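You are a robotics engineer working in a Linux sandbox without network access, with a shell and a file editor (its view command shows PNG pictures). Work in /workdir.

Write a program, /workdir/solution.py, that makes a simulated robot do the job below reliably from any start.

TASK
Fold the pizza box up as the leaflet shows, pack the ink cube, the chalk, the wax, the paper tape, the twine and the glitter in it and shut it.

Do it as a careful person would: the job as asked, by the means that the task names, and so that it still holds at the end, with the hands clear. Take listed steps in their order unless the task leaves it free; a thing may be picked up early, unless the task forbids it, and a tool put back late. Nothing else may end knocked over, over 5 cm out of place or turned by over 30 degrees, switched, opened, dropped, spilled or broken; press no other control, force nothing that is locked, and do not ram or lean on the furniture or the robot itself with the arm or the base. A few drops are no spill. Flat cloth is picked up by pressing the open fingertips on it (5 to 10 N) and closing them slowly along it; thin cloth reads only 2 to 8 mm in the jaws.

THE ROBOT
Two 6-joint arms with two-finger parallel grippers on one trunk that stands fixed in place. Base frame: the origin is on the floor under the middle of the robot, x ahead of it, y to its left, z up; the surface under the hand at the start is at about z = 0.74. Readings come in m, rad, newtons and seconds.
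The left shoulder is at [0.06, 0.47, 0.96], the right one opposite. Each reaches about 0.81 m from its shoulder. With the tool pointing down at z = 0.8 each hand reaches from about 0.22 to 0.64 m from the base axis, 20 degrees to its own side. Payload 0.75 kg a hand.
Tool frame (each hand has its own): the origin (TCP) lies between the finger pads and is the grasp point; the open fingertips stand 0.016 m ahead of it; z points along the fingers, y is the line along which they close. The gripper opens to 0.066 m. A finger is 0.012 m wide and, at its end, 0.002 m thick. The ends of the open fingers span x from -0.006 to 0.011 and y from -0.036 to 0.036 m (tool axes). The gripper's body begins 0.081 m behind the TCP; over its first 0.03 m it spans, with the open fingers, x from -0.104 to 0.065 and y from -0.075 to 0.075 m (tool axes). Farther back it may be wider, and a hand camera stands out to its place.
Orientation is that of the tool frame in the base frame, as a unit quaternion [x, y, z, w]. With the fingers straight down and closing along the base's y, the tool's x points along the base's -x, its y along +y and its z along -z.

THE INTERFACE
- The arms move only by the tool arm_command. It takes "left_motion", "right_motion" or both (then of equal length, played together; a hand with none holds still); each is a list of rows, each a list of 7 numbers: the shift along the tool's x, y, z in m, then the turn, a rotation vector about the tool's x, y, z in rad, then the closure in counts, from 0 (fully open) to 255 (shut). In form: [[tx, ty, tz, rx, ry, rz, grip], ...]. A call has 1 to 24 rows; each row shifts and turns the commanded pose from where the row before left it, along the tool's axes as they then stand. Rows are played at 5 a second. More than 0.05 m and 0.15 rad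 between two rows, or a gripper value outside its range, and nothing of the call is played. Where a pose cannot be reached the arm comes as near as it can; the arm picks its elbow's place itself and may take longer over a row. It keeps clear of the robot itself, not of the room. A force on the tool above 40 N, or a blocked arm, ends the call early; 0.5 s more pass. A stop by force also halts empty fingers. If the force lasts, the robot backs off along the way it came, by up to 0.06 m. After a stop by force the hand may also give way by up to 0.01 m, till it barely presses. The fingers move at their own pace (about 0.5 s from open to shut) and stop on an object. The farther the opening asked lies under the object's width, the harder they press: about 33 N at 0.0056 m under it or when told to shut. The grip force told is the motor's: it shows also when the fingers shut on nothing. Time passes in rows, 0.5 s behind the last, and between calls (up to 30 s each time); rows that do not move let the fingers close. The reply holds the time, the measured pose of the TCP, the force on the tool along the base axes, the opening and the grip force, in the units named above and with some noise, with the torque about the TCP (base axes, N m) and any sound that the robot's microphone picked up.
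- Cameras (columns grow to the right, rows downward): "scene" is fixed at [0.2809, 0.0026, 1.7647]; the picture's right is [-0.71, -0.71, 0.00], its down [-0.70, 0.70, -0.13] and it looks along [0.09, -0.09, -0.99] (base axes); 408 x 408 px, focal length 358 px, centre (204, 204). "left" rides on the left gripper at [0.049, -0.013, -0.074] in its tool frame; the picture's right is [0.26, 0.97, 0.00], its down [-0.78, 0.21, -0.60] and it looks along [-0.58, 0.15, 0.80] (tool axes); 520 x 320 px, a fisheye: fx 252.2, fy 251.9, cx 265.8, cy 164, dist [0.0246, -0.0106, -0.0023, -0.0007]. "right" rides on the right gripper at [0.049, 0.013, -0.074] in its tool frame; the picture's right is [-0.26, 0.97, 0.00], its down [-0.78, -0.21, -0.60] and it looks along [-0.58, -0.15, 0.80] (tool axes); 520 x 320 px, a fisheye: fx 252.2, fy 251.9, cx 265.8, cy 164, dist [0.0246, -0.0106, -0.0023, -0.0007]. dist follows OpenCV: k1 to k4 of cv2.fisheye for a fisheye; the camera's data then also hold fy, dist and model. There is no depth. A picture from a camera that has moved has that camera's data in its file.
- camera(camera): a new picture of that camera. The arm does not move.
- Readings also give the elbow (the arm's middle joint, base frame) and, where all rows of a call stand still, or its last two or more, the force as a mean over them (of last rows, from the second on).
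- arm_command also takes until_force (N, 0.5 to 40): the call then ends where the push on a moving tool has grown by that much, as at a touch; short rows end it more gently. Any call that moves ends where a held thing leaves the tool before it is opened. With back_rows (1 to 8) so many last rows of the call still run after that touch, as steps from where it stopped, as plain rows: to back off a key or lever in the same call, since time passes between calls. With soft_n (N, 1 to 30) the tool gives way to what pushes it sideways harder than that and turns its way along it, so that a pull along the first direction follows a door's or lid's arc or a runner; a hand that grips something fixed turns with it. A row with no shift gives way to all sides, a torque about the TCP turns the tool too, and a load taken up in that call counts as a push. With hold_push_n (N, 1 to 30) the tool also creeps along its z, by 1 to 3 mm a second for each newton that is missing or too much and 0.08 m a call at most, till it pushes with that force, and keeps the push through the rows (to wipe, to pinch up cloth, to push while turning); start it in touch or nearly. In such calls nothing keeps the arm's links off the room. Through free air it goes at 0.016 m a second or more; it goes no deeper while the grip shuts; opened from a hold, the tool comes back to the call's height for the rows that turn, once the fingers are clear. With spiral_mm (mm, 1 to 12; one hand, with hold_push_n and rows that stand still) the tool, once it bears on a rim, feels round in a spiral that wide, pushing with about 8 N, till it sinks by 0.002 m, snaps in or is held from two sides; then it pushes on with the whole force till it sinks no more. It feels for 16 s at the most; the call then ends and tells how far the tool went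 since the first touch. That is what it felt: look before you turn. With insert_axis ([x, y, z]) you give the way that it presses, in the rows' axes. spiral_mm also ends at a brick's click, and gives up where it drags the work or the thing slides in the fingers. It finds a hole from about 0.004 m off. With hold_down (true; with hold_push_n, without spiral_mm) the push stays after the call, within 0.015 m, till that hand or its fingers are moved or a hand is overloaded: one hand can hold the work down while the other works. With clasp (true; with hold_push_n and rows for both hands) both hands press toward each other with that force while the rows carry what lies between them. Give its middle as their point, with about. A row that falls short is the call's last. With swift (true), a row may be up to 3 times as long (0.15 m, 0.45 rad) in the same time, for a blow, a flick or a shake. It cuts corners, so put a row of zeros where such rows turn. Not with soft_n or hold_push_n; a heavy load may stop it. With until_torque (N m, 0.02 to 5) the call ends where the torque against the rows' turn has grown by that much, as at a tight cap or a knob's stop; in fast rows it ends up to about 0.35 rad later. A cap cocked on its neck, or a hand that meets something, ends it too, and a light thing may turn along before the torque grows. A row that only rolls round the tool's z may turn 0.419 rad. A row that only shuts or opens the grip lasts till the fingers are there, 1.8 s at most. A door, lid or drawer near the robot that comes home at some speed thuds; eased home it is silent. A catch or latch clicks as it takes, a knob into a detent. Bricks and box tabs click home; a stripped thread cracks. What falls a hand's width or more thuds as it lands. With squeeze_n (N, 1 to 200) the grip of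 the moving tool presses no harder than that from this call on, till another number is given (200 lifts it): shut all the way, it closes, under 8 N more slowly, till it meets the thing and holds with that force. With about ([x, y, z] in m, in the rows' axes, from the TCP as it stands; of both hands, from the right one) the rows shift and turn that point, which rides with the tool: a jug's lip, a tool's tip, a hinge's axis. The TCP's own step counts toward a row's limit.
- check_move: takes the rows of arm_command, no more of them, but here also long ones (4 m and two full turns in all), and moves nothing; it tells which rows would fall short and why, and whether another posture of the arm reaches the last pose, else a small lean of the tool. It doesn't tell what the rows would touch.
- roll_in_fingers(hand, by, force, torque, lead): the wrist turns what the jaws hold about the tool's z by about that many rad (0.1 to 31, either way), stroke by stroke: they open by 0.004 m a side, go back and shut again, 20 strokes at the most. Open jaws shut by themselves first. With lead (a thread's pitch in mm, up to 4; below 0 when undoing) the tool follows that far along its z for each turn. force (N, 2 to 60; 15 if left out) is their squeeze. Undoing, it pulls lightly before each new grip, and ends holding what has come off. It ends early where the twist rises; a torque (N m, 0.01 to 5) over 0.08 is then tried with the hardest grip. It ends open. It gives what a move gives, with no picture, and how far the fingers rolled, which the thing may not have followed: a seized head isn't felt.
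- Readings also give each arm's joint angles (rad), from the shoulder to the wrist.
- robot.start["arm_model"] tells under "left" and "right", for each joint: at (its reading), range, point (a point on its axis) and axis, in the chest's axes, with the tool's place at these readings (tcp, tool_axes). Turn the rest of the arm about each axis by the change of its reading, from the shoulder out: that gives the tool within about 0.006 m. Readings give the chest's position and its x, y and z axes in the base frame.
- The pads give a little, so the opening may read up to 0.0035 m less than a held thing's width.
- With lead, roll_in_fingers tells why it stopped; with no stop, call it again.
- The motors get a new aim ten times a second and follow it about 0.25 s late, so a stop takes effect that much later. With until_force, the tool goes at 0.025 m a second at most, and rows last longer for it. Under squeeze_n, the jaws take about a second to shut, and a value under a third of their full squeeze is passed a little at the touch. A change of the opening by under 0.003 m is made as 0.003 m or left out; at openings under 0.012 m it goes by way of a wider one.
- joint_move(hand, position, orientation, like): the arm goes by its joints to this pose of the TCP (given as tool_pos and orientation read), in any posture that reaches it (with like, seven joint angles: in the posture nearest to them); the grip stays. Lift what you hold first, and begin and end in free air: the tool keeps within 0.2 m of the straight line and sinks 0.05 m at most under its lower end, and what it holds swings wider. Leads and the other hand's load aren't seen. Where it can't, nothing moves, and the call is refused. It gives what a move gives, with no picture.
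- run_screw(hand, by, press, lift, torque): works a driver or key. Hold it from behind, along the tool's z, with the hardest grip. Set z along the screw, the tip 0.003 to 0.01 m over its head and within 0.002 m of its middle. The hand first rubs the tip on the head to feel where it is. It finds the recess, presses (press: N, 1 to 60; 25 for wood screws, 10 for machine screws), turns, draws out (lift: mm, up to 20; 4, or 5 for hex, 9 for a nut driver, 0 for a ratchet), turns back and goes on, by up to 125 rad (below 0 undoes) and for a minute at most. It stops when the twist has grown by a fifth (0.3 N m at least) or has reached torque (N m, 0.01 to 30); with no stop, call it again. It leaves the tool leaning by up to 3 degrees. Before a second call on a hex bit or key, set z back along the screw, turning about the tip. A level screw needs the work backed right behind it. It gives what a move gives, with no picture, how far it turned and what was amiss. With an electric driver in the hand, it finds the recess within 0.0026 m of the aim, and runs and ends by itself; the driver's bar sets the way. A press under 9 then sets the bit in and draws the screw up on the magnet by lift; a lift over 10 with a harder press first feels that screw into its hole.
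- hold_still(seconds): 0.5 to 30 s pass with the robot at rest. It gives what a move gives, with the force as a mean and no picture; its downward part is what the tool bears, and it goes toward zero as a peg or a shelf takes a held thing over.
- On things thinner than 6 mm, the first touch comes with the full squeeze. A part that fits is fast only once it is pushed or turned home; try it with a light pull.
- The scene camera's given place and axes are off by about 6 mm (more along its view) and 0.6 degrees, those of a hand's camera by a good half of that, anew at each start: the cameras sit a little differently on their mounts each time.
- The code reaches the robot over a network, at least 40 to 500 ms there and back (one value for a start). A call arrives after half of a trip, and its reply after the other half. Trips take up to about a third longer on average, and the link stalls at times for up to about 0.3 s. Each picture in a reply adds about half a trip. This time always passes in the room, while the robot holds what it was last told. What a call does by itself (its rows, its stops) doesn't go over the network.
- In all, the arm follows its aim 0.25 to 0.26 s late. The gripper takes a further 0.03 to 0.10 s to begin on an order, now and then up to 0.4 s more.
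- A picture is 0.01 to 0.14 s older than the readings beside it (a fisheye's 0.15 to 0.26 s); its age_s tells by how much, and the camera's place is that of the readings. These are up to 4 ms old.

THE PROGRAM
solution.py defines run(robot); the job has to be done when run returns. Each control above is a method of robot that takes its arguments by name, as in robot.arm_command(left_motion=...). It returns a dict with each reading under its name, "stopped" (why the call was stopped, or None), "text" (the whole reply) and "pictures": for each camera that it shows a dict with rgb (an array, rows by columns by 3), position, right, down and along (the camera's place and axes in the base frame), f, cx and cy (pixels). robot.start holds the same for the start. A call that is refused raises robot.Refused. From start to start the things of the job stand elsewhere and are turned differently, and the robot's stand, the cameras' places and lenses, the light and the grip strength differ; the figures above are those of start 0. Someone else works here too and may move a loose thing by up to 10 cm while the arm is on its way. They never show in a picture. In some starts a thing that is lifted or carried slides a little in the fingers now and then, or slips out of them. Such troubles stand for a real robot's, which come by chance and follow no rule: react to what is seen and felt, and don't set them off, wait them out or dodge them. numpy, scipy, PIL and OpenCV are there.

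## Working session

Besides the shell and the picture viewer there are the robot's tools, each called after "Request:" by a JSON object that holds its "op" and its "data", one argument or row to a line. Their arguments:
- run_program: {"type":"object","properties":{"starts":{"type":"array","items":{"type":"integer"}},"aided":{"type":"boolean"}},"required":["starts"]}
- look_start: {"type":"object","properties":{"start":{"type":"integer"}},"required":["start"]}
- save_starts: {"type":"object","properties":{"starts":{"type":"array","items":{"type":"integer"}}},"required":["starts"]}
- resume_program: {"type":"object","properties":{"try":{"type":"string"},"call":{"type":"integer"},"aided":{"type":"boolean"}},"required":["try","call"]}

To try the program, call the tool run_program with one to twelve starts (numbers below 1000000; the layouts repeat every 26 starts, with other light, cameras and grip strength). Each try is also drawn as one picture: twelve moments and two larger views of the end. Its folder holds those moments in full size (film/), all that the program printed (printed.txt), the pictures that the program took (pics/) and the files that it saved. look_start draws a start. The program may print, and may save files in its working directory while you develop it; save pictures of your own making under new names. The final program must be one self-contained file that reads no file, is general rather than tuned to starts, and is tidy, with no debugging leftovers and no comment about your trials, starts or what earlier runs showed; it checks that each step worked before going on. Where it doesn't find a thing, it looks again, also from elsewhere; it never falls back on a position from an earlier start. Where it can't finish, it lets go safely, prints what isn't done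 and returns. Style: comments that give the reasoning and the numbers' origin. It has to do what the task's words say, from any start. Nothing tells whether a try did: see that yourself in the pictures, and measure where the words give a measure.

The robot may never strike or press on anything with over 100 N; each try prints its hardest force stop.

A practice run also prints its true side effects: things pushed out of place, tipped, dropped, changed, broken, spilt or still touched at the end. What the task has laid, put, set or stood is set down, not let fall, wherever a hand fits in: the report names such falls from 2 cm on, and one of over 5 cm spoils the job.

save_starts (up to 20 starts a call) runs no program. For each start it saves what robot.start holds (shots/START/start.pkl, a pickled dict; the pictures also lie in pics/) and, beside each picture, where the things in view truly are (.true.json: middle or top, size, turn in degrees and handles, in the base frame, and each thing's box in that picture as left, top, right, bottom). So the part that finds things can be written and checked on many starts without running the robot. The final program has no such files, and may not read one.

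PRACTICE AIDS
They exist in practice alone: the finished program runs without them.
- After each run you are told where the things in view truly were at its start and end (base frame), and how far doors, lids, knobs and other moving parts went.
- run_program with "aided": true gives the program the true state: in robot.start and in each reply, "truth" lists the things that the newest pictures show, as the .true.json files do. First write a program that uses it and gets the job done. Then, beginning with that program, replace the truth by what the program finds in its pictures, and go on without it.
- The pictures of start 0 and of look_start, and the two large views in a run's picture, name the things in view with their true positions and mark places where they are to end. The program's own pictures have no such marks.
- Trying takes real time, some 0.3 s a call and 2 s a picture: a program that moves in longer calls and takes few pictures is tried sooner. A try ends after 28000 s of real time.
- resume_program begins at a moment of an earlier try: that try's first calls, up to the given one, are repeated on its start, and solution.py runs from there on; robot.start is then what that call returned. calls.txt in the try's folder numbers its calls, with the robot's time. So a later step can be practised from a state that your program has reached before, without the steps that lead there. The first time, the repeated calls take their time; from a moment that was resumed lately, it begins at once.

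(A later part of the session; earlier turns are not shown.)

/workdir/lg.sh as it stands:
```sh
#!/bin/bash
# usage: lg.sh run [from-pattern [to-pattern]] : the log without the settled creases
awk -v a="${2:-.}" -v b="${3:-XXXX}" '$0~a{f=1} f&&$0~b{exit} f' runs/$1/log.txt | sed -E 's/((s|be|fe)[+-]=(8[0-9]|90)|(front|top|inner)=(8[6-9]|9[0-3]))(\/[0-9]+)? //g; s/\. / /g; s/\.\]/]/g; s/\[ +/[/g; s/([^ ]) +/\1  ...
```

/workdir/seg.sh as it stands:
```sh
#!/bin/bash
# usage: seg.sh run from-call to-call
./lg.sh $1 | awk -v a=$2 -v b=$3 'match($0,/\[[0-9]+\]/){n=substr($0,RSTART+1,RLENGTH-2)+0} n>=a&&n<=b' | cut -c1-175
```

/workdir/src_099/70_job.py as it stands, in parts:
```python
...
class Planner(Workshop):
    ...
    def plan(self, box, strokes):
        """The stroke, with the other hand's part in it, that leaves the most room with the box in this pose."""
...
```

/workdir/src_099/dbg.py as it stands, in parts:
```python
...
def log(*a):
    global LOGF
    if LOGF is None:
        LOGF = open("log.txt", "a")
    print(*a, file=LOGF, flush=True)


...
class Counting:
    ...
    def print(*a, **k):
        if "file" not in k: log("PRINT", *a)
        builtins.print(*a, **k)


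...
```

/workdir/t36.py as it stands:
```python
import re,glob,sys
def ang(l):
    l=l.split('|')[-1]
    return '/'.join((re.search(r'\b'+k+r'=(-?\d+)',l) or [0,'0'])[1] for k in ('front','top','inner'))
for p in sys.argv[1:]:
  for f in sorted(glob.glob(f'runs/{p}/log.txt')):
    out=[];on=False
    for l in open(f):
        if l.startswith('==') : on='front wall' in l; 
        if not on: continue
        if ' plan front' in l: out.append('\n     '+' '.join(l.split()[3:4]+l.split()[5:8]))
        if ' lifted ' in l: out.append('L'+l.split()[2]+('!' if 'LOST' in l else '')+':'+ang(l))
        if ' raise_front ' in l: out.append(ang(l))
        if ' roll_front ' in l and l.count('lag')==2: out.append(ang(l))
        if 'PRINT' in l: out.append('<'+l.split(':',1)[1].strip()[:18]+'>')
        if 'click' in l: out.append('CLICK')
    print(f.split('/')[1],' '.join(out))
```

```bash
cd /workdir; python3 t36.py '099_*' | cut -c1-330; grep -E "PRINT|stopped" runs/099_*/log.txt | cut -c1-200
```

```text
099_start30 
     right st=0 sw=-15 flip=-1 L28!:2/28/0 28/44/4 25/42/4 0/64/10 0/64/10 15/36/2 14/34/0 46/34/0 46/34/0 
     left st=55 sw=5 flip=1 68/40/2 82/59/7 85/66/10 87/74/12 88/92/13 87/98/27 88/98/40 88/98/48 CLICK
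099_start32 
     left st=0 sw=15 flip=1 L31:0/16/0 32/34/8 22/35/9 0/57/11 0/57/11 17/36/3 11/30/0 50/30/0 50/30/0 
     left st=55 sw=5 flip=1 74/35/2 91/50/7 91/60/10 91/74/12 91/81/24 90/98/28 90/98/38 90/98/47 CLICK
099_start41 
     left st=15 sw=30 flip=-1 L18!:0/13/0 12/51/9 9/48/8 0/56/10 0/56/10 10/41/4 4/30/0 46/31/0 46/31/0 
     left st=55 sw=15 flip=1 70/36/2 90/53/8 91/61/10 92/59/30 92/49/59 89/55/82 88/58/90 88/58/96 CLICK
099_start45 
     left st=0 sw=30 flip=-1 L25!:0/21/0 26/40/7 18/42/8 0/59/11 0/60/11 15/36/2 11/31/0 51/32/0 51/32/0 
     left st=55 sw=15 flip=1 76/38/2 89/52/7 91/62/10 91/77/12 91/80/29 90/98/35 90/98/43 90/98/51 CLICK
099_start46 
     left st=0 sw=0 flip=1 L21!:0/18/0 21/43/10 18/41/9 2/53/11 0/54/11 15/37/4 8/28/0 49/28/0 49/28/0 
     left st=55 sw=15 flip=1 74/32/2 91/46/7 91/58/10 92/64/22 91/56/51 90/68/62 87/79/64 88/81/71 CLICK
099_start47 
     left st=15 sw=15 flip=1 L24!:0/23/0 23/49/8 19/44/7 0/60/11 0/60/11 16/38/3 10/31/0 50/32/0 50/32/0 
     right st=-55 sw=-5 flip=-1 74/36/2 88/51/7 88/61/10 90/73/11 91/87/14 89/98/26 89/98/37 89/98/46 CLICK
099_start48 
     right st=0 sw=-15 flip=1 L27!:0/15/0 13/52/10 8/50/8 0/54/9 0/54/9 10/40/5 4/28/0 45/28/0 45/28/0 
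     right st=-55 sw=-5 flip=-1 69/34/3 89/48/7 92/58/10 92/67/17 92/57/47 88/72/61 87/80/64 88/82/72 CLICK
099_start49 
     left st=15 sw=15 flip=1 L29:0/16/0 28/35/9 24/32/7 0/57/12 0/57/12 17/38/3 10/29/0 50/30/0 50/30/0 
     left st=55 sw=15 flip=1 74/34/2 90/50/7 91/59/10 91/73/13 91/71/35 89/97/37 89/98/42 89/98/50 CLICK
099_start50 
     left st=0 sw=0 flip=1 L21!:0/0/0 0/0/0 0/0/0 0/0/0 0/0/0 0/0/0 0/0/0 0/0/0 0/0/0 <not as it should b> 
     left st=15 sw=0 flip=-1 L29:0/4/0 9/60/10 7/54/7 0/55/8 0/56/8 9/44/5 0/29/0 45/29/0 45/29/0 
     left st=55 sw=15 flip=1 69/36/2 87/52/7 90/59/9 91/72/12 91/78/23 88/98/28 88/98/37 88/98/47 CLICK
099_start51 
     right st=-15 sw=0 flip=1 L31:0/16/0 26/38/10 22/35/8 5/52/12 4/52/12 19/36/4 11/26/0 49/27/0 49/27/0 
     right st=-55 sw=-15 flip=-1 74/31/2 91/45/7 91/56/11 92/67/14 91/58/48 89/67/64 87/74/67 87/76/75 CLICK
runs/099_start30/log.txt:PRINT The box is folded, packed and shut.
runs/099_start32/log.txt:PRINT The box is folded, packed and shut.
runs/099_start41/log.txt:   !! call 373 arm_command stopped: stopped in row 3 (left hand): the force on the tool passed its limit at 40 N (the readings are from after the stop); the commanded pose is 
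runs/099_start41/log.txt:PRINT fold the left wing up: stopped in row 3 (left hand): the force on the tool passed its limit at 40 N (the readings are from after the stop)
runs/099_start41/log.txt:PRINT fold the left wing up: no free way for the right hand
runs/099_start41/log.txt:PRINT fold the left wing up: no free way for the right hand
runs/099_start41/log.txt:PRINT fold the left wing up: no free way for the right hand
runs/099_start41/log.txt:PRINT fold the left wing up: no free way for the right hand
runs/099_start41/log.txt:PRINT fold the left wing up: no free way for the right hand
runs/099_start41/log.txt:PRINT Not done: fold the left wing up; fold the right wing up; fold the lid's flap up; raise the back wall; make room for the lid; pack the ink cube; pack the chalk; pack the 
runs/099_start45/log.txt:PRINT fold the right front ear in: no free way for the right hand
runs/099_start45/log.txt:   !! call 338 arm_command stopped: stopped in row 2 (left hand): the force on the tool passed its limit at 40 N (the readings are from after the stop); the commanded pose is 
runs/099_start45/log.txt:PRINT fold the left wing up: stopped in row 2 (left hand): the force on the tool passed its limit at 40 N (the readings are from after the stop)
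runs/099_start45/log.txt:PRINT fold the right wing up: its edge slipped off the finger
runs/099_start45/log.txt:PRINT The box is folded, packed and shut.
runs/099_start46/log.txt:PRINT The box is folded, packed and shut.
runs/099_start47/log.txt:   !! call 55 arm_command stopped: stopped in row 4 (left hand): the force on the tool passed its limit at 40 N (the readings are from after the stop); the commanded pose is n
runs/099_start47/log.txt:PRINT fold the right side up: stopped in row 4 (left hand): the force on the tool passed its limit at 40 N (the readings are from after the stop)
runs/099_start47/log.txt:PRINT The box is folded, packed and shut.
runs/099_start48/log.txt:PRINT The box is folded, packed and shut.
runs/099_start49/log.txt:PRINT pack the ink cube: a finger has landed on it
runs/099_start49/log.txt:PRINT pack the wax: the box is not to be made out
runs/099_start49/log.txt:PRINT The box is folded, packed and shut.
runs/099_start50/log.txt:PRINT raise the front wall: not as it should be yet
runs/099_start50/log.txt:PRINT The box is folded, packed and shut.
runs/099_start51/log.txt:PRINT The box is folded, packed and shut.
```

```bash
cd /workdir; ./seg.sh 099_start45 312 339 | cut -c1-200 | grep -v "lift_edge" ; ./seg.sh 099_start45 332 337 | cut -c1-200;  ./seg.sh 099_start47 30 56 | cut -c1-200 | tail -14; grep -h "bend_flap" runs/099_*/log.txt | grep -E "lag.*lag" | grep -E "o 2[0-9] " | sed -E 's/ F .*\|/ |/' | cut -c1-100 | awk '{print}' | head -0
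```

```text
[312] look r True 0.87 err [-8 2.6 0.2] 0.2s
 [313] hold r [182 -30 4] lag [-2 3 -1] F [-9 -5 11] o 0 | [-8 2.6 0.2]
 [314] hold r [183 -30 3] lag [1 -0 -1] F [4 1 24] o 0 | [-8 2.6 0.2]
 [315] travel l [186 82 44] lag [-3 -3 -2] F [-8 11 4] o 66 | [-8 2.6 0.2]
[317] look l True 0.97 err [-7.5 2.3 0.1] 0.2s
 [318] catch_edge l [186 81 6] lag [-2 -0 -0] F [-12 16 12] o 66 r [183 -30 2] lag [1 -0 -1] F [3 0 24] o 0 | [-7.5 2.3 0.1]
 [319] catch_edge l [186 79 7] lag [-3 -2 -1] F [-0 18 -0] o 66 r [183 -30 2] lag [0 0 -1] F [7 -6 26] o 0 | [-7.5 2.3 0.1]
[334] lifted 23 w+=5 be-=85
[335] look l True 0.93 err [-7.8 1.6 0 ] w+=5/6 0.2s
 [337] bend_flap l [209 89 5] lag [21 35 -12] F [-16 32 15] o 28 r [189 -38 2] lag [7 -12 -1] F [-3 -10 30] o 0 | w+=9 [-16.8 -6.4 5 ]
 !! call 338 arm_command stopped: stopped in row 2 (left hand): the force on the tool passed its limit at 40 N (the readings are from after the stop); the commanded pose is no
PRINT fold the left wing up: stopped in row 2 (left hand): the force on the tool passed its limit at 40 N (the readings are from after the stop)
[338] WITHDRAW 
 [339] withdraw l [211 89 6] lag [-1 1 -0] F [2 -2 0] o 40 | w+=10 [-18.8 -7.4 6 ]
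 [332] lift_edge l [189 74 19] lag [1 -1 2] F [-2 20 -6] o 66 r [183 -33 2] lag [0 -3 -1] F [8 -7 28] o 0 | w+=22 [-8.5 2.3 1.1]
 [333] lift_edge l [188 82 10] lag [-0 -2 -3] F [12 -14 -7] o 66 r [183 -33 3] lag [1 -3 -1] F [2 -1 27] o 0 | w+=5 [-8.5 2.3 1.1]
 [334] lift_edge l [188 84 43] lag [-0 -1 -3] F [11 -13 -7] o 66 | w+=5 [-8.5 2.3 1.1]
[334] lifted 23 w+=5 be-=85
[335] look l True 0.93 err [-7.8 1.6 0 ] w+=5/6 0.2s
 [337] bend_flap l [209 89 5] lag [21 35 -12] F [-16 32 15] o 28 r [189 -38 2] lag [7 -12 -1] F [-3 -10 30] o 0 | w+=9 [-16.8 -6.4 5 ]
 !! call 338 arm_command stopped: stopped in row 2 (left hand): the force on the tool passed its limit at 40 N (the readings are from after the stop); the commanded pose is no
PRINT fold the left wing up: stopped in row 2 (left hand): the force on the tool passed its limit at 40 N (the readings are from after the stop)
 [45] lift_edge r [-25 -91 12] lag [0 1 1] F [-4 -16 -10] o 66 l [-25 29 3] lag [-0 1 -1] F [4 10 30] o 0 | s-=10 [1.6 -0.8 0.1]
 [46] lift_edge r [-25 -91 13] lag [0 0 0] F [-5 -16 -12] o 66 l [-25 29 3] lag [-0 1 -1] F [9 7 31] o 0 | s-=11 [1.6 -0.8 0.1]
 [47] lift_edge r [-25 -90 14] lag [0 0 1] F [-6 -18 -10] o 66 l [-25 29 4] lag [-0 2 -1] F [8 7 27] o 0 | s-=13 [1.6 -0.8 0.1]
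 [48] lift_edge r [-25 -90 15] lag [0 0 1] F [-8 -19 -11] o 66 l [-25 29 4] lag [-0 2 -1] F [4 9 29] o 0 | s-=15 [1.6 -0.8 0.1]
 [49] lift_edge r [-24 -89 18] lag [1 1 2] F [-8 -19 -7] o 66 l [-25 30 4] lag [-0 2 -0] F [3 11 28] o 0 | s-=19 [1.6 -1.8 0.1]
 [50] lift_edge r [-24 -88 22] lag [1 2 4] F [-6 -15 -6] o 66 l [-25 30 4] lag [-0 2 -1] F [8 5 28] o 0 | s-=25 [1.6 -1.8 0.1]
 [51] lift_edge r [-23 -96 11] lag [2 1 -0] F [7 10 -6] o 66 l [-26 30 4] lag [-1 2 -0] F [-2 4 26] o 0 | s-=7 [1.6 -1.8 0.1]
 [52] lift_edge r [-23 -98 43] lag [2 -1 -1] F [0 0 -8] o 66 | s-=7 [1.6 -1.8 0.1]
[52] lifted 25 s-=7
[53] look r True 0.76 err [1.2 -0.2 0.2] s-=7/7 0.2s
 !! call 55 arm_command stopped: stopped in row 4 (left hand): the force on the tool passed its limit at 40 N (the readings are from after the stop); the commanded pose is now
PRINT fold the right side up: stopped in row 4 (left hand): the force on the tool passed its limit at 40 N (the readings are from after the stop)
[55] WITHDRAW 
 [56] withdraw l [-24 30 4] lag [0 0 0] F [-3 3 3] o 0 | s-=36 [-0.8 -2.2 0.2]
```

```bash
cd /workdir; cat > t37.py <<'E'
import re,glob,sys
# first line of each bend_flap: lags and true angle
for p in sys.argv[1:]:
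  for f in sorted(glob.glob(f'runs/{p}/log.txt')):
    out=[];prev='';plan=''
    for l in open(f):
        if ' plan ' in l: w=l.split(); plan=w[2]+' '+w[6]
        if ' bend_flap ' in l and ' bend_flap ' not in prev:
            m=re.search(r'lag \[([^]]*)\] F \[([^]]*)\]',l); name=plan.split()[0].replace('side','s').replace('wing','w')
            a=re.search(r'(?<![a-z])'+re.escape(name)+r'=(-?\d+)',l.split('|')[-1])
            out.append(f"{name}{plan.split()[1][2:]}[{m[1]}]{a[1] if a else '~90'}")
        if l.strip().startswith('['): prev=l
    print(f.split('/')[1][4:],'  '.join(out))
E
python3 t37.py '099_*' '093_*'
```

```text
start30 s-=0[-4.  4. -0.]135  s+=0[-1. -3.  2.]132  w-=15[-11.   5.  -6.]170  w+=-15[-6. -5. -3.]164  flap=-30[-8. -4.  2.]111
start32 s-=0[-1.  1. -2.]134  s+=0[-9. -6.  0.]137  w-=0[-4.  2. -2.]156  w+=-30[-5. -5. -7.]172  flap=30[-7.  3. -1.]113
start41 s+=-30[-6. -2. -3.]136  s-=0[-2.  2.  2.]127  w+=-30[  1.  14. -11.]78
start45 s+=0[ 1. -2.  1.]133  s-=0[-0.  3.  1.]130  w+=-30[ 21.  35. -12.]9  w+=-30[-5. -4. -3.]161  w-=0[-2.  2.  1.]149  flap=30[-8.  5.  1.]109
start46 s+=0[-1. -3. -0.]133  s-=0[-1.  2. -0.]130  w+=0[-3. -5. -3.]159  w-=30[-2.  4. -2.]158  flap=-30[-8. -5. -1.]113
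start47 s-=0[-2.  2.  0.]133  s+=0[-1. -4.  1.]134  w-=0[-5.  3. -1.]156  w+=-30[ 2. -1. -0.]146  flap=30[-5.  6.  3.]101
start48 s-=0[-5.  4.  1.]132  s+=0[-2. -3.  1.]132  w-=15[-8.  6. -2.]163  w+=0[-8. -3. -1.]152  flap=-30[-9. -6. -0.]116
start49 s-=0[-0.  1. -1.]133  s+=0[-0. -4.  1.]134  w-=0[-7.  5. -2.]157  w+=-30[-9. -5. -6.]170  flap=30[-5.  2.  1.]107
start50 s+=0[-2. -2.  0.]132  s-=0[-1. -1.  0.]127  w+=0[-2. -3.  0.]153  w-=15[-10.   5.  -2.]160  flap=30[-7.  1. -1.]114
start51 s+=0[-1. -3.  2.]130  s-=0[-2.  4.  1.]132  w+=0[-8. -3. -7.]168  w-=0[0. 2. 1.]148  flap=30[-9.  7.  1.]115
start26 s-=0[-1.  4.  1.]132  s+=0[-1. -6.  2.]134  w-=0[-6.  6. -2.]160  w+=-30[-8. -5. -5.]168  flap=30[-7.  8.  0.]113
start27 s+=0[ 0. -3.  1.]133  s-=0[-9.  4. -2.]136  w+=0[-2. -2. -7.]170  w-=30[-3.  3. -3.]159  flap=-30[-2. -6. -0.]95
start28 s-=0[-7.  2. -0.]134  s+=0[-1. -4.  1.]132  w-=0[-9.  6. -2.]159  w+=0[-7. -8. -4.]163  flap=-30[-3. -5.  2.]102
start29 s-=0[0. 2. 2.]131  s+=0[-9. -2. -1.]136  w-=0[-10.   3.  -3.]160  w+=-30[-9. -3. -6.]170  flap=30[-10.   5.   1.]116
start31 s-=0[1. 7. 1.]136  s+=0[-3. -6.  2.]134  w-=0[-6.  5. -4.]163  w+=-15[-7. -2. -6.]168  flap=30[-4.  5.  2.]103
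start33 s-=0[-1.  5.  0.]135  s+=0[-4. -4.  2.]132  w-=0[-7.  1. -7.]168  w+=-30[ 0.  0. -0.]141  flap=30[-6.  4.  2.]106
start35 s+=0[ 1. -4. -0.]135  s-=0[-3.  4.  1.]134  w+=0[-6. -6. -2.]158  w-=15[-8.  7. -4.]167  flap=-30[-6. -6.  2.]106
start38 s-=0[-8.  5.  1.]134  s+=0[-1. -4.  1.]133  w-=30[-9.  8. -6.]169  w+=-15[-8. -4. -7.]168  flap=-30[-9. -5. -2.]119
start41 s+=-30[-4. -5.  1.]136  s-=0[-1.  2.  2.]127
start44 s-=0[1. 2. 2.]130  s+=-30[-8. -3. -2.]135  w-=0[-5.  2. -5.]164  w+=-30[-9. -6. -5.]164  flap=30[-8.  5. -0.]115
```

```bash
cd /workdir; wc -l src/*.py; ls runs/099_start41 | head -50; grep -E "PRINT|stopped" runs/099_start41/log.txt | tail -40
```

```text
    87 src/10_geom.py
   176 src/20_arm.py
   138 src/25_hull.py
   190 src/30_box.py
   148 src/40_vision.py
   168 src/42_top.py
   174 src/45_estimate.py
   109 src/50_hands.py
   398 src/60_strokes.py
   440 src/70_job.py
   336 src/80_fold.py
   202 src/85_pack.py
    85 src/90_run.py
   207 src/dbg.py
  2858 total
at0000.pkl
at0027.pkl
at0061.pkl
at0099.pkl
at0117.pkl
at0155.pkl
at0181.pkl
at0198.pkl
at0257.pkl
at0326.pkl
calls.txt
cam0003.pkl
cam0004.pkl
cam0006.pkl
cam0008.pkl
cam0011.pkl
cam0013.pkl
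cam0017.pkl
cam0019.pkl
cam0022.pkl
cam0024.pkl
cam0026.pkl
cam0027.pkl
cam0030.pkl
cam0035.pkl
cam0036.pkl
cam0053.pkl
cam0061.pkl
cam0067.pkl
cam0072.pkl
cam0073.pkl
cam0091.pkl
cam0099.pkl
cam0104.pkl
cam0110.pkl
cam0111.pkl
cam0117.pkl
cam0123.pkl
cam0124.pkl
cam0130.pkl
cam0134.pkl
cam0135.pkl
cam0141.pkl
cam0144.pkl
cam0148.pkl
cam0149.pkl
cam0155.pkl
cam0160.pkl
cam0161.pkl
cam0167.pkl
   !! call 373 arm_command stopped: stopped in row 3 (left hand): the force on the tool passed its limit at 40 N (the readings are from after the stop); the commanded pose is now the mea
PRINT fold the left wing up: stopped in row 3 (left hand): the force on the tool passed its limit at 40 N (the readings are from after the stop)
PRINT fold the left wing up: no free way for the right hand
PRINT fold the left wing up: no free way for the right hand
PRINT fold the left wing up: no free way for the right hand
PRINT fold the left wing up: no free way for the right hand
PRINT fold the left wing up: no free way for the right hand
PRINT Not done: fold the left wing up; fold the right wing up; fold the lid's flap up; raise the back wall; make room for the lid; pack the ink cube; pack the chalk; pack the wax; pack the paper tape; pack the twine; pack the glitter; see that all is in the box; shut the lid
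```

```bash
cd /workdir; cat src/70_job.py
```

```text
# ---------------------------------------------------------------- looking and getting about

class Workshop:
    """What the robot knows of the table, how it finds that out, and how the hands get about."""

    def __init__(self, robot):
        self.hands = Hands(robot)
        self.arms = list(self.hands.arms.values())
        self.estimate = Estimate(self.hands.arms)
        self.boards, self.leaflet = [], None
        self.casts = {"left": [], "right": [], "scene": []}
        self.loose, self.stowed = {}, {}                 # sightings of things: on the table, and in the box's own frame
        self.holder, self.pressure = None, HOLD          # the arm that presses the box down, and what it is told (N)

    @property
    def box(self):
        return self.estimate.box()

    def clutter(self, but=None):
        """All that stands beside the box and in it."""
        boards = [line_of(corners[i], corners[i - 1], 0.005) for corners in self.boards for i in range(4)]
        things = [seen.foot + share * top_rim(thing)[0] @ about(UP, seen.yaw).T + UP * thing.height * MM
                  for thing, seen in self.things.items() if thing is not but for share in (1, 0.5)]
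        leaflet = []
        if self.leaflet:                 # it leans back by a quarter of its height or more, and is 0.3 m high
            foot = line_of(*self.leaflet, 0.012)
            leaflet = [foot + h * (UP + 0.25 * toward(bearing(foot[-1] - foot[0]) - 90)) for h in np.arange(0, 0.3, 0.012)]
        return [Obstacle(np.vstack(parts), *room) for parts, room in
                ((boards, (0.005, -0.002)), (things, (0.008, 0.0)), (leaflet, (0.016, 0.005))) if parts]

    def obstacles(self, box, without=(), but=None):
        return self.clutter(but) + [Obstacle(box.standing([name for name in NAMES if name not in without]), 0.008)]

    def home(self, arm):
        """Over its own shoulder's side of the table, where it hides nothing from the scene camera."""
        return Aim(np.array([0.28, arm.side * 0.5, 0.95]), attitude(0, 0, 0), OPEN)

    def travel(self, arm, end, more=()):
        """Bring a hand through free air to an aim, clear of the box, the other arm and any more obstacles."""
        if not arm.in_step:
            with suppress(self.hands.robot.Refused):
                self.hands.jump(arm, arm.now)
        other, start = self.hands.other(arm), arm.goal
        wide_berth = [obstacle.allowing(start) for obstacle in (
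            *self.obstacles(self.box), arm_obstacle(other, [other.goal]), *more, Obstacle(self.box.standing(), 0.03))]

        def crossing(height, by_home):
            stops = [raised(a, max(0, TABLE_Z + height - a.p[2])) for a in (start, end)]
            stops[1:1] = [self.home(arm)] * by_home
            return stops[:1] + [aim for a, b in zip(stops, stops[1:]) for aim in swing(arm, a, b._replace(width=end.width))]

        def cost(way, limit):
            total = max(crowding(arm, line(a, b, 0.02), wide_berth[:-1], limit) for a, b in ((start, way[0]), (way[-1], end)))
            return total + crowding(arm, through(way, 0.012), wide_berth, limit - total)

        found = cheapest([(height / 2 + 0.3 * by_home, crossing(height, by_home))
                          for height in (0, 0.08, 0.13, 0.18, 0.23) for by_home in (0, 1)], cost, 1, 2 * NO_ROOM)
        if not found:
            raise Failed(f"no free way for the {arm.name} hand")
        way = found[0][1]
        with suppress(FellShort):
            self.hands.follow({arm: line(start, way[0]) + way[1:] + line(way[-1], end)}, rest=1)
        if not arm.in_step or np.linalg.norm(arm.now.p - end.p) > 0.01:
            self.hands.jump(arm, end)
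        self.estimate.drift(arm)

    def park(self, arm):
        if np.linalg.norm(arm.goal.p - self.home(arm).p) > 0.05:
            self.travel(arm, self.home(arm))

    def turn_to(self, arm, target, distance=0.1, roll=0, doubts=()):
        """Bring a hand's camera to where it shows the target beyond the open fingertips. The box may be in any of the
        states `doubts`."""
        card = Obstacle(np.vstack([self.box.bent(state).standing(carried_by(next(iter(state))) if state else NAMES) for state in ({}, *doubts)]), 0.03, 0.012)
        away, options = bearing(target - arm.chain.shoulder), []
        for lean, swerve, turned, more in product((10, 25, 40), (0, -30, 30), range(-180, 180, 45), (0, 0.04, 0.08)):
            R = attitude(away + swerve, lean, away + swerve + turned)
            aim = Aim(target - R @ [-0.25, 0, 1] * (distance + more), R, OPEN)
            options.append((abs(wrap(swerve + turned - roll)) / 200 + lean / 300 + abs(swerve) / 300 + 5 * more, [aim]))
        self.park(self.hands.other(arm))
        _, aims = roomiest(arm, options, self.clutter() + [card])
        if aims is None:
            raise Failed(f"the {arm.name} hand finds no place to look from")
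        self.travel(arm, aims[0], [card] if doubts else [])

    def shoot(self, camera):
        """A picture, from a hand only while that stands still, and its colours."""
        picture = self.hands.picture(camera)
        colours = Colours(picture, self.casts[camera])
        if camera != "scene" and self.hands.arms[camera].opening > OPEN - 0.001:
            self.estimate.see_fingers(camera, picture, colours)
        return picture, colours

    def look(self, arm, sought=(), reach=30):
        """Refine the belief by a hand's picture, and tell whether the box was made out in it. `sought` lists the
        states to try for creases that may lie far from the belief."""
        estimate, (picture, colours) = self.estimate, self.shoot(arm.name)
        before = estimate.mean.copy(), estimate.cov.copy()
        loose = [name for state in sought[:1] for crease in state for name in carried_by(crease)]

        def misfits(box):
            """From above, a lid that stands open has much the outline of a shut one; its label tells them apart."""
            return lid_misfits(view, box, colours) if sought and "lid" in sought[0] else 0

        mean, cov, view, share = estimate.fit(arm.name, picture, colours, reach, [name for name in NAMES if name not in loose])
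        if sought:
            box = estimate.box(mean)
            estimate.expect(max(sought, key=lambda state: edge_score(view, box.bent(state), colours, NAMES) - 3 * misfits(box.bent(state))), 3)
            mean, cov, view, share = estimate.fit(arm.name, picture, colours, reach)
        box = estimate.box(mean)
        made_out = share > 0.5 and misfits(box) < 10 and (not sought or edge_score(view, box, colours, loose) >= 6)
        estimate.believe(*((mean, cov) if made_out else before))
        return made_out

    def nearest_arm(self, point):
        return min(self.arms, key=lambda arm: np.linalg.norm(point - arm.chain.shoulder))

    def measure(self, sought, arm=None):
        """Find the angles of some creases: by a hand that is over them, else from other places."""
        if arm and self.look(arm, sought):
            return
        self.withdraw()
        self.survey(sought)
        self.estimate.loosen(0.003, 1)                   # from above, a wrong angle passes for a shift of the box
        first = next(iter(sought[0]))
        for roll in (0, 70, -70):
            middle = self.box.on(first, RINGS[first].mean(0))
            self.turn_to(self.nearest_arm(middle), middle, 0.08, roll, some(sought, 12))
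            if self.look(self.nearest_arm(middle), sought):
                return
        raise Failed(f"the {first} is not to be made out")

    def watch(self, turns_tried=range(-24, 25, 4), sought=()):
        """Find the box in a picture from the scene camera, as it is believed or in one of some states. Tells whether it
        is no longer where it was believed."""
        estimate, (picture, colours) = self.estimate, self.shoot("scene")
        view = estimate.view("scene", picture)
        found = [(*find_box(view, colours, self.box.bent(state), turns_tried), state) for state in ({}, *sought)]
        move, score, still, _, state = max(found, key=lambda find: find[3] - 50 * bool(find[4]))
        estimate.expect(state, 6)
        moved = score > still + 0.1 and score > 0.3
        if moved:
            estimate.loosen(0.02, 6, move)
            estimate.believe(*estimate.fit("scene", picture, colours, 5)[:2])
        return moved

    def survey(self, sought=()):
        """With both hands out of the way, find all that is on the table."""
        for arm in self.arms:
            self.park(arm)
        self.watch(range(-60, 61, 3), some(sought, 5))
        estimate, (picture, colours) = self.estimate, self.shoot("scene")
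        estimate.unsettle(sought[0] if sought else [], 10)
        mean, cov, view, share = estimate.fit("scene", picture, colours, 5)
        if share < 0.4:
            raise Failed("the box is not to be seen")
        estimate.believe(mean, cov)
        self.boards = find_boards(view, colours)
        self.leaflet = find_leaflet(view, colours, box_outlines(self.box) + self.boards) or self.leaflet
        for thing in THINGS:
            if thing not in self.stowed:
                places = [(corners.mean(0), 0.14) for corners in self.boards]
                seen = max((find_thing(view, colours, thing, *place) for place in places), key=lambda s: s.score, default=None)
                if seen is None or seen.score < 0.3:
                    seen = find_thing(view, colours, thing, np.array([0.42, 0, TABLE_Z]), 0.5)
                self.loose[thing] = seen

    @property
    def things(self):
        """Where each thing is believed to be. Those in the box move with it."""
        box = self.box
        return {**self.loose, **{thing: seen._replace(foot=box.at(*seen.foot), yaw=seen.yaw + box.yaw) for thing, seen in self.stowed.items()}}

    def note(self, thing, seen):
        box = self.box
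        self.stowed.pop(thing, None)
        self.loose[thing] = seen
        if depth_in("floor", box.local(seen.foot)) > 0:
            self.stowed[thing] = seen._replace(foot=box.local(seen.foot), yaw=seen.yaw - box.yaw)

    def packed(self, thing):
        """Whether a thing was last seen on the box's floor, clear of where the flap (x) and the wings (y) will go."""
        seen = self.things[thing]
        rim = self.box.local(seen.foot + top_rim(thing)[0] @ about(UP, seen.yaw).T)
        return seen.score > 0 and -52 < rim[:, 0].min() and rim[:, 0].max() < 64 and np.abs(rim[:, 1]).max() < 78

    def calibrate(self):
        """Learn each arm's errors from views of the flat blank, nearer and nearer and with the wrist turned."""
        for arm in self.arms:
            for x, distance, roll in ((30, 0.2, 0), (60, 0.14, 80), (-20, 0.11, -80), (20, 0.09, 0)):
                self.turn_to(arm, self.box.at(x, 50 * arm.side, 0), distance, roll)
                self.look(arm, reach=45)

    # -- holding the box down

    def hold(self, arm, aims):
        """Press the box down with the shut fingertips; the aims were made for the box as it is believed now."""
        box = self.box
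        self.travel(arm, aims[0])
        self.look(arm)
        self.holder, self.pressure = arm, HOLD
        self.press(arm, box.carry(aims, self.box)[-1])

    def press(self, arm, aim):
        """Come down on something and push as the aim asks, counting from where the fingers truly meet it."""
        near, way = line(arm.goal, raised(aim, 0.006)), unit(aim.push)
        self.hands.follow({arm: near + line(near[-1], aim._replace(push=None), 0.003) + [aim._replace(push=f * way) for f in (3, 6)]})
        arm.set_out(arm.now)
        self.hands.follow({arm: [staying(push) for push in np.linspace(8 * way, aim.push, 4)[1:]]})

    def braced(self, arm, aims):
        """Both hands' parts when one pushes on the box. The one that holds it down keeps its pressure up, and pushes
        back in the direction in which its turret is soft; the table's friction bears the rest."""
        holder, hardest = self.holder, max((np.linalg.norm(aim.push) for aim in aims if aim.push is not None), default=0)
        wanted = np.clip(hardest + 10, HOLD - 4, HOLD)
        self.pressure = np.clip(self.pressure + np.clip(0.5 * (wanted - holder.force[2]), -4, 3), HOLD - 10, HOLD + 8)
        soft = unit(np.cross(UP, holder.goal.p - holder.chain.shoulder))
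        backs = [0 if aim.push is None else -0.65 * aim.push @ soft for aim in aims]
        return {arm: aims, holder: [staying(back * soft - self.pressure * UP) for back in backs]}

    def push(self, arm, aims):
        self.hands.follow(self.braced(arm, aims))
        if self.holder.force[2] < 10:                    # the robot has let both hands go slack without a word
            self.hands.start_anew()
            raise Failed("the hands have lost their hold")

    def let_go(self):
        arm, self.holder = self.holder, None
        if arm:
            lifted = raised(arm.goal, 0.008)
            self.hands.follow({arm: [raised(arm.goal, 0.003), lifted] + line(lifted, backed(arm.goal, 0.06))})

    def withdraw(self):
        """After a mishap: ease all pushes, let go of any card and lift both hands straight out, over all that may stand."""
        self.holder, top = None, TABLE_Z + (0.19 if self.box.angles["back"] > 20 else 0.1)
        for arm in self.arms:
            with suppress(Failed, self.hands.robot.Refused):
                here = arm.now._replace(width=min(OPEN, arm.opening + 0.012) if arm.opening > 0.001 else 0.0)
                if here.p[2] < top:
                    out = raised(backed(here, 0.02), 0.04)
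                    self.hands.follow({arm: [here]}, rest=3, squeeze_n=200)
                    self.hands.move(arm, out, step=0.01)
                    self.hands.move(arm, raised(out, max(0, top - out.p[2])))
        self.estimate.loosen(0.01, 5)
        self.estimate.unsettle(self.estimate.bent(), 4)


# ---------------------------------------------------------------- planning

Plan = namedtuple("Plan", "total stroke helps box")
# The slides that are weighed: along x and y, and the turn in degrees.
SLIDES = np.array(list(product(np.arange(-8, 9) * 0.015, np.arange(-7, 8) * 0.015, range(-56, 57, 8))))
Slide = namedtuple("Slide", "move bow")


def slide_way(slide, count):
    """So many moves along a slide. Turning, the blank needs more depth than at either end, so the way may bow
    toward the robot."""
    shares = np.linspace(0, 1, count)
    return np.outer(shares, slide.move) - np.outer(np.sin(np.pi * shares), [slide.bow, 0, 0])


def off_centre(y):
    """What it costs the packing when the box is not midway between the arms."""
    return 60 * np.maximum(0, np.abs(y) - 0.01)


def slid(points, box, moves):
    """Points that ride with the box, after each of these moves."""
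    return (points - box.origin) @ turns(UP, np.radians(-moves[:, 2])) + (box.origin + moves * [1, 1, 0])[:, None]


def corners_of(points):
    """The points that span the others as seen from above."""
    return points[cv2.convexHull(np.float32(points[:, :2]), returnPoints=False)[:, 0]]


def strain(arm, options, box, moves):
    """For each move of the box, the rough cost of an arm's best option (price, aims): by its reach and the base plate."""
    best = np.full(len(moves), np.inf)
    for price, aims in options:
        wrists = slid(np.array([aim.p + aim.R @ arm.chain.wrist_in_tool for aim in aims]), box, moves)
        room = arm.chain.span - np.linalg.norm(wrists - arm.chain.shoulder, axis=-1).max(1)
        points = np.vstack([hand_points(aim) for aim in aims])
        gap = slid(corners_of(points[points[:, 2] < PLATE_Z + 0.01]), box, moves)[..., 0].min(1) - PLATE_X
        pushes = [slid(np.array([aim.p, aim.p + aim.push]), box, moves) for aim in aims if aim.push is not None]
        lag = np.max([arm.chain.lag(ends[:, 0], ends[:, 1] - ends[:, 0]) for ends in pushes], 0, initial=0)
        best = np.minimum(best, price + tight(room / 0.03) + tight(gap / 0.02) + overtaxed(lag))
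    return best


class Planner(Workshop):
    """Picks the stroke for each step, and slides the box to where both hands have room for it."""

    def __init__(self, robot):
        super().__init__(robot)
        self.tried = Counter()                           # how often each manner of stroke has been begun

    def plan(self, box, strokes):
        """The stroke, with the other hand's part in it, that leaves the most room with the box in this pose."""
        best, still = Plan(NO_ROOM, None, None, box), self.obstacles(box, strokes[0].touches)
        # Card may lie under the base plate's overhang, but it cannot rise there.
        overhung = tight((strokes[0].card(box)[:, 0].min() - PLATE_X) / 0.015)
        good = [pair for arm in self.arms for pair in cheapest([(s.price + overhung, s) for s in strokes if s.arm is arm],
                                                               lambda s, limit: crowding(arm, s.outline(box), still, limit), 3)]
        for total, stroke in sorted(good, key=lambda pair: pair[0]):
            other, helps = self.hands.other(stroke.arm), []
            for options, card, working in stroke.helps(box, other) if total < best.total else []:
                obstacles = [arm_obstacle(stroke.arm, working), Obstacle(card, 0.008), *stroke.hazards(box), *still[:-1]]
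                more, aims = roomiest(other, options, obstacles, best.total - total)
                total, helps = total + more, helps + [aims]
            if total < best.total:
                best = Plan(total, stroke, helps, box)
        return best

    def gaps(self, box, moves):
        """For each move, the room (m) between the box and all beside it. Flat card can pass 4 cm under the base plate."""
        others = np.vstack([obstacle.points for obstacle in self.clutter()])
        others = others[(others[:, 2] < TABLE_Z + 0.03) & (np.abs(box.local(others)[:, :2]) > [69, 86]).any(1)][::2]
        seen_from_box = np.float32((others - box.origin - moves[:, None] * [1, 1, 0]) @ turns(UP, np.radians(moves[:, 2])) + box.origin)
        gaps = [slid(corners_of(points), box, moves)[..., 0].min(1) - PLATE_X + under
                for points, under in ((np.vstack(box_outlines(box)), 0.04), (box.standing(), -0.01)) if len(points)]
        for names in (carried_by("lid"), set(NAMES) - set(carried_by("lid"))):
            points = np.vstack([box.on(name, RINGS[name]) for name in names])
            points = np.float32(points[points[:, 2] < TABLE_Z + 0.04, :2])
            if len(points) > 20:
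                hull = cv2.approxPolyDP(cv2.convexHull(points), 0.001, True)[:, 0]
                normals = np.float32([unit([b[1] - a[1], a[0] - b[0]]) for a, b in zip(hull, np.roll(hull, -1, 0))])
                gaps.append((seen_from_box[..., :2] @ normals.T - (normals * hull).sum(1)).max(-1).min(-1))
        return np.min(gaps, 0)

    def grip_for(self, box, slide):
        """The cost, the arm and the aim for pinching a side wall and sliding the box by it."""
        best, lid = (NO_ROOM, None, None), Obstacle(box.standing(carried_by("back")), 0.008)
        for arm in self.arms:
            if box.angles["side" + arm.mark] > 65:
                options = []
                for price, aim in side_grips(box, arm):
                    way = [box.carry([aim], box.slid(move))[0] for move in slide_way(slide, 4)]
                    options.append((price + lid.price(hand_gap(aim, lid.points)), [raised(aim, 0.05), *way, raised(way[-1], 0.05)]))
                total, aims = roomiest(arm, options, self.clutter(), best[0])
                best = (total, arm, aims[1]) if aims else best
        return best

    def better_place(self, strokes, now, centred):
        """The slide after which a step costs least, if that is under what it costs now."""
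        box = self.box

        def guess(moves):
            least = np.inf
            for arm in {stroke.arm for stroke in strokes}:
                own, other = [s for s in strokes if s.arm is arm], self.hands.other(arm)
                helps = min(own, key=lambda s: s.price).helps(box, other)
                least = np.minimum(least, strain(arm, [(s.price, s.outline(box)) for s in own], box, moves)
                                   + sum(strain(other, options[::max(1, len(options) // 40) | 1], box, moves) for options, _, _ in helps))
            return least + centred * off_centre(box.origin[1] + moves[:, 1])

        return self.best_slide(guess, lambda move: self.plan(box.slid(move), strokes).total
                               + centred * off_centre(box.origin[1] + move[1]), now)

    def best_slide(self, guess, cost, now):
        """The slide with the least cost(move), if that is under the cost now. guess(moves) ranks many moves roughly."""
        box = self.box
        gaps, least = self.gaps(box, SLIDES), min(0.003, self.gaps(box, np.zeros((1, 3)))[0] - 0.002)
        moves, gaps = SLIDES[gaps > least], gaps[gaps > least]
        # Square and midway between the arms, the box is more likely to suit the steps after this one, too.
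        rough = (guess(moves) + 0.5 * tight((gaps - least) / (0.016 - least)) + np.abs(box.origin[1] + moves[:, 1])
                 + np.abs(box.yaw + moves[:, 2]) / 150 + 0.3 * np.linalg.norm(moves[:, :2], axis=1))
        best, tried = (now, None), []
        for move in moves[np.argsort(rough)[:300]]:
            if len(tried) >= (3 if best[0] < 1.5 else 10):
                break
            if any((np.abs(move - old) < [0.02, 0.02, 10]).all() for old in tried):
                continue
            slides = (Slide(move, bow) for bow in (0, 0.015, 0.03, 0.045))
            slide = next((slide for slide in slides if self.gaps(box, slide_way(slide, 12)).min() > least), None)
            if slide:
                tried.append(move)
                effort = 0.3 + 0.3 * self.grip_for(box, slide)[0]
                if effort < 1.2:
                    total = cost(move) + effort
                    best = (total, slide) if total < best[0] else best
        return best[1]

    def slide(self, slide):
        """Take the box by a side wall and slide it over the table."""
        hands, planned = self.hands, self.box
        _, arm, grip = self.grip_for(planned, slide)
        self.park(hands.other(arm))
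        self.arrive(arm, raised(grip._replace(width=OPEN), 0.05))
        box, end = self.box, planned.slid(slide.move)
        grip, = planned.carry([grip], box)
        move = np.array([*(end.origin - box.origin)[:2], end.yaw - box.yaw])
        hands.move(arm, grip, step=0.015)
        hands.follow({arm: [grip._replace(width=0.0)]}, rest=4, squeeze_n=15)
        if arm.opening < 0.0005:
            raise Failed("the fingers missed the side wall")
        way = slide_way(slide._replace(move=move), 6 + int(max((np.linalg.norm(move[:2]) + slide.bow) / 0.01, abs(move[2]) / 3)))
        hands.follow({arm: [box.carry([grip._replace(width=0.0)], box.slid(step))[0] for step in way]})
        self.estimate.loosen(0.005, 3, move)
        hands.follow({arm: [arm.goal._replace(width=0.03)]}, rest=2, squeeze_n=200)
        hands.move(arm, raised(arm.goal._replace(width=OPEN), 0.05), rest=1)
        self.look(arm)

    def arrive(self, arm, aim):
        """Go to where a hand starts work on the box, and make sure that the box is still there."""
        self.travel(arm, aim)
        if self.watch():
            raise Failed("the box has been moved")
        if not self.look(arm):
            raise Failed(f"the {arm.name} hand does not make out the box")

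    def arrange(self, strokes, centred=False):
        """The plan for a step, with the box slid to a better place if the room is scant here."""
        for stroke in strokes:                           # what has failed is best tried in another way
            stroke.price += 0.3 * self.tried[stroke.manner]
        plan = self.plan(self.box, strokes)
        for enough in (1.4, 2.0):
            cost = plan.total + centred * off_centre(self.box.origin[1])
            slide = self.better_place(strokes, cost, centred) if cost > enough else None
            if slide is None:
                break
            self.slide(slide)
            plan = self.plan(self.box, strokes)
        if plan.stroke is None:
            raise NoRoom("the hands have no room for it")
        return plan

    def get_ready(self, strokes):
        """Plan a step, hold the box down and bring the working hand over its start."""
        self.let_go()
        plan = self.arrange(strokes)
        arm = plan.stroke.arm
        self.tried[plan.stroke.manner] += 1
        self.park(arm)
        self.hold(self.hands.other(arm), plan.box.carry(plan.helps[0], self.box))
        self.arrive(arm, plan.stroke.outline(self.box)[0])
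        return plan
```

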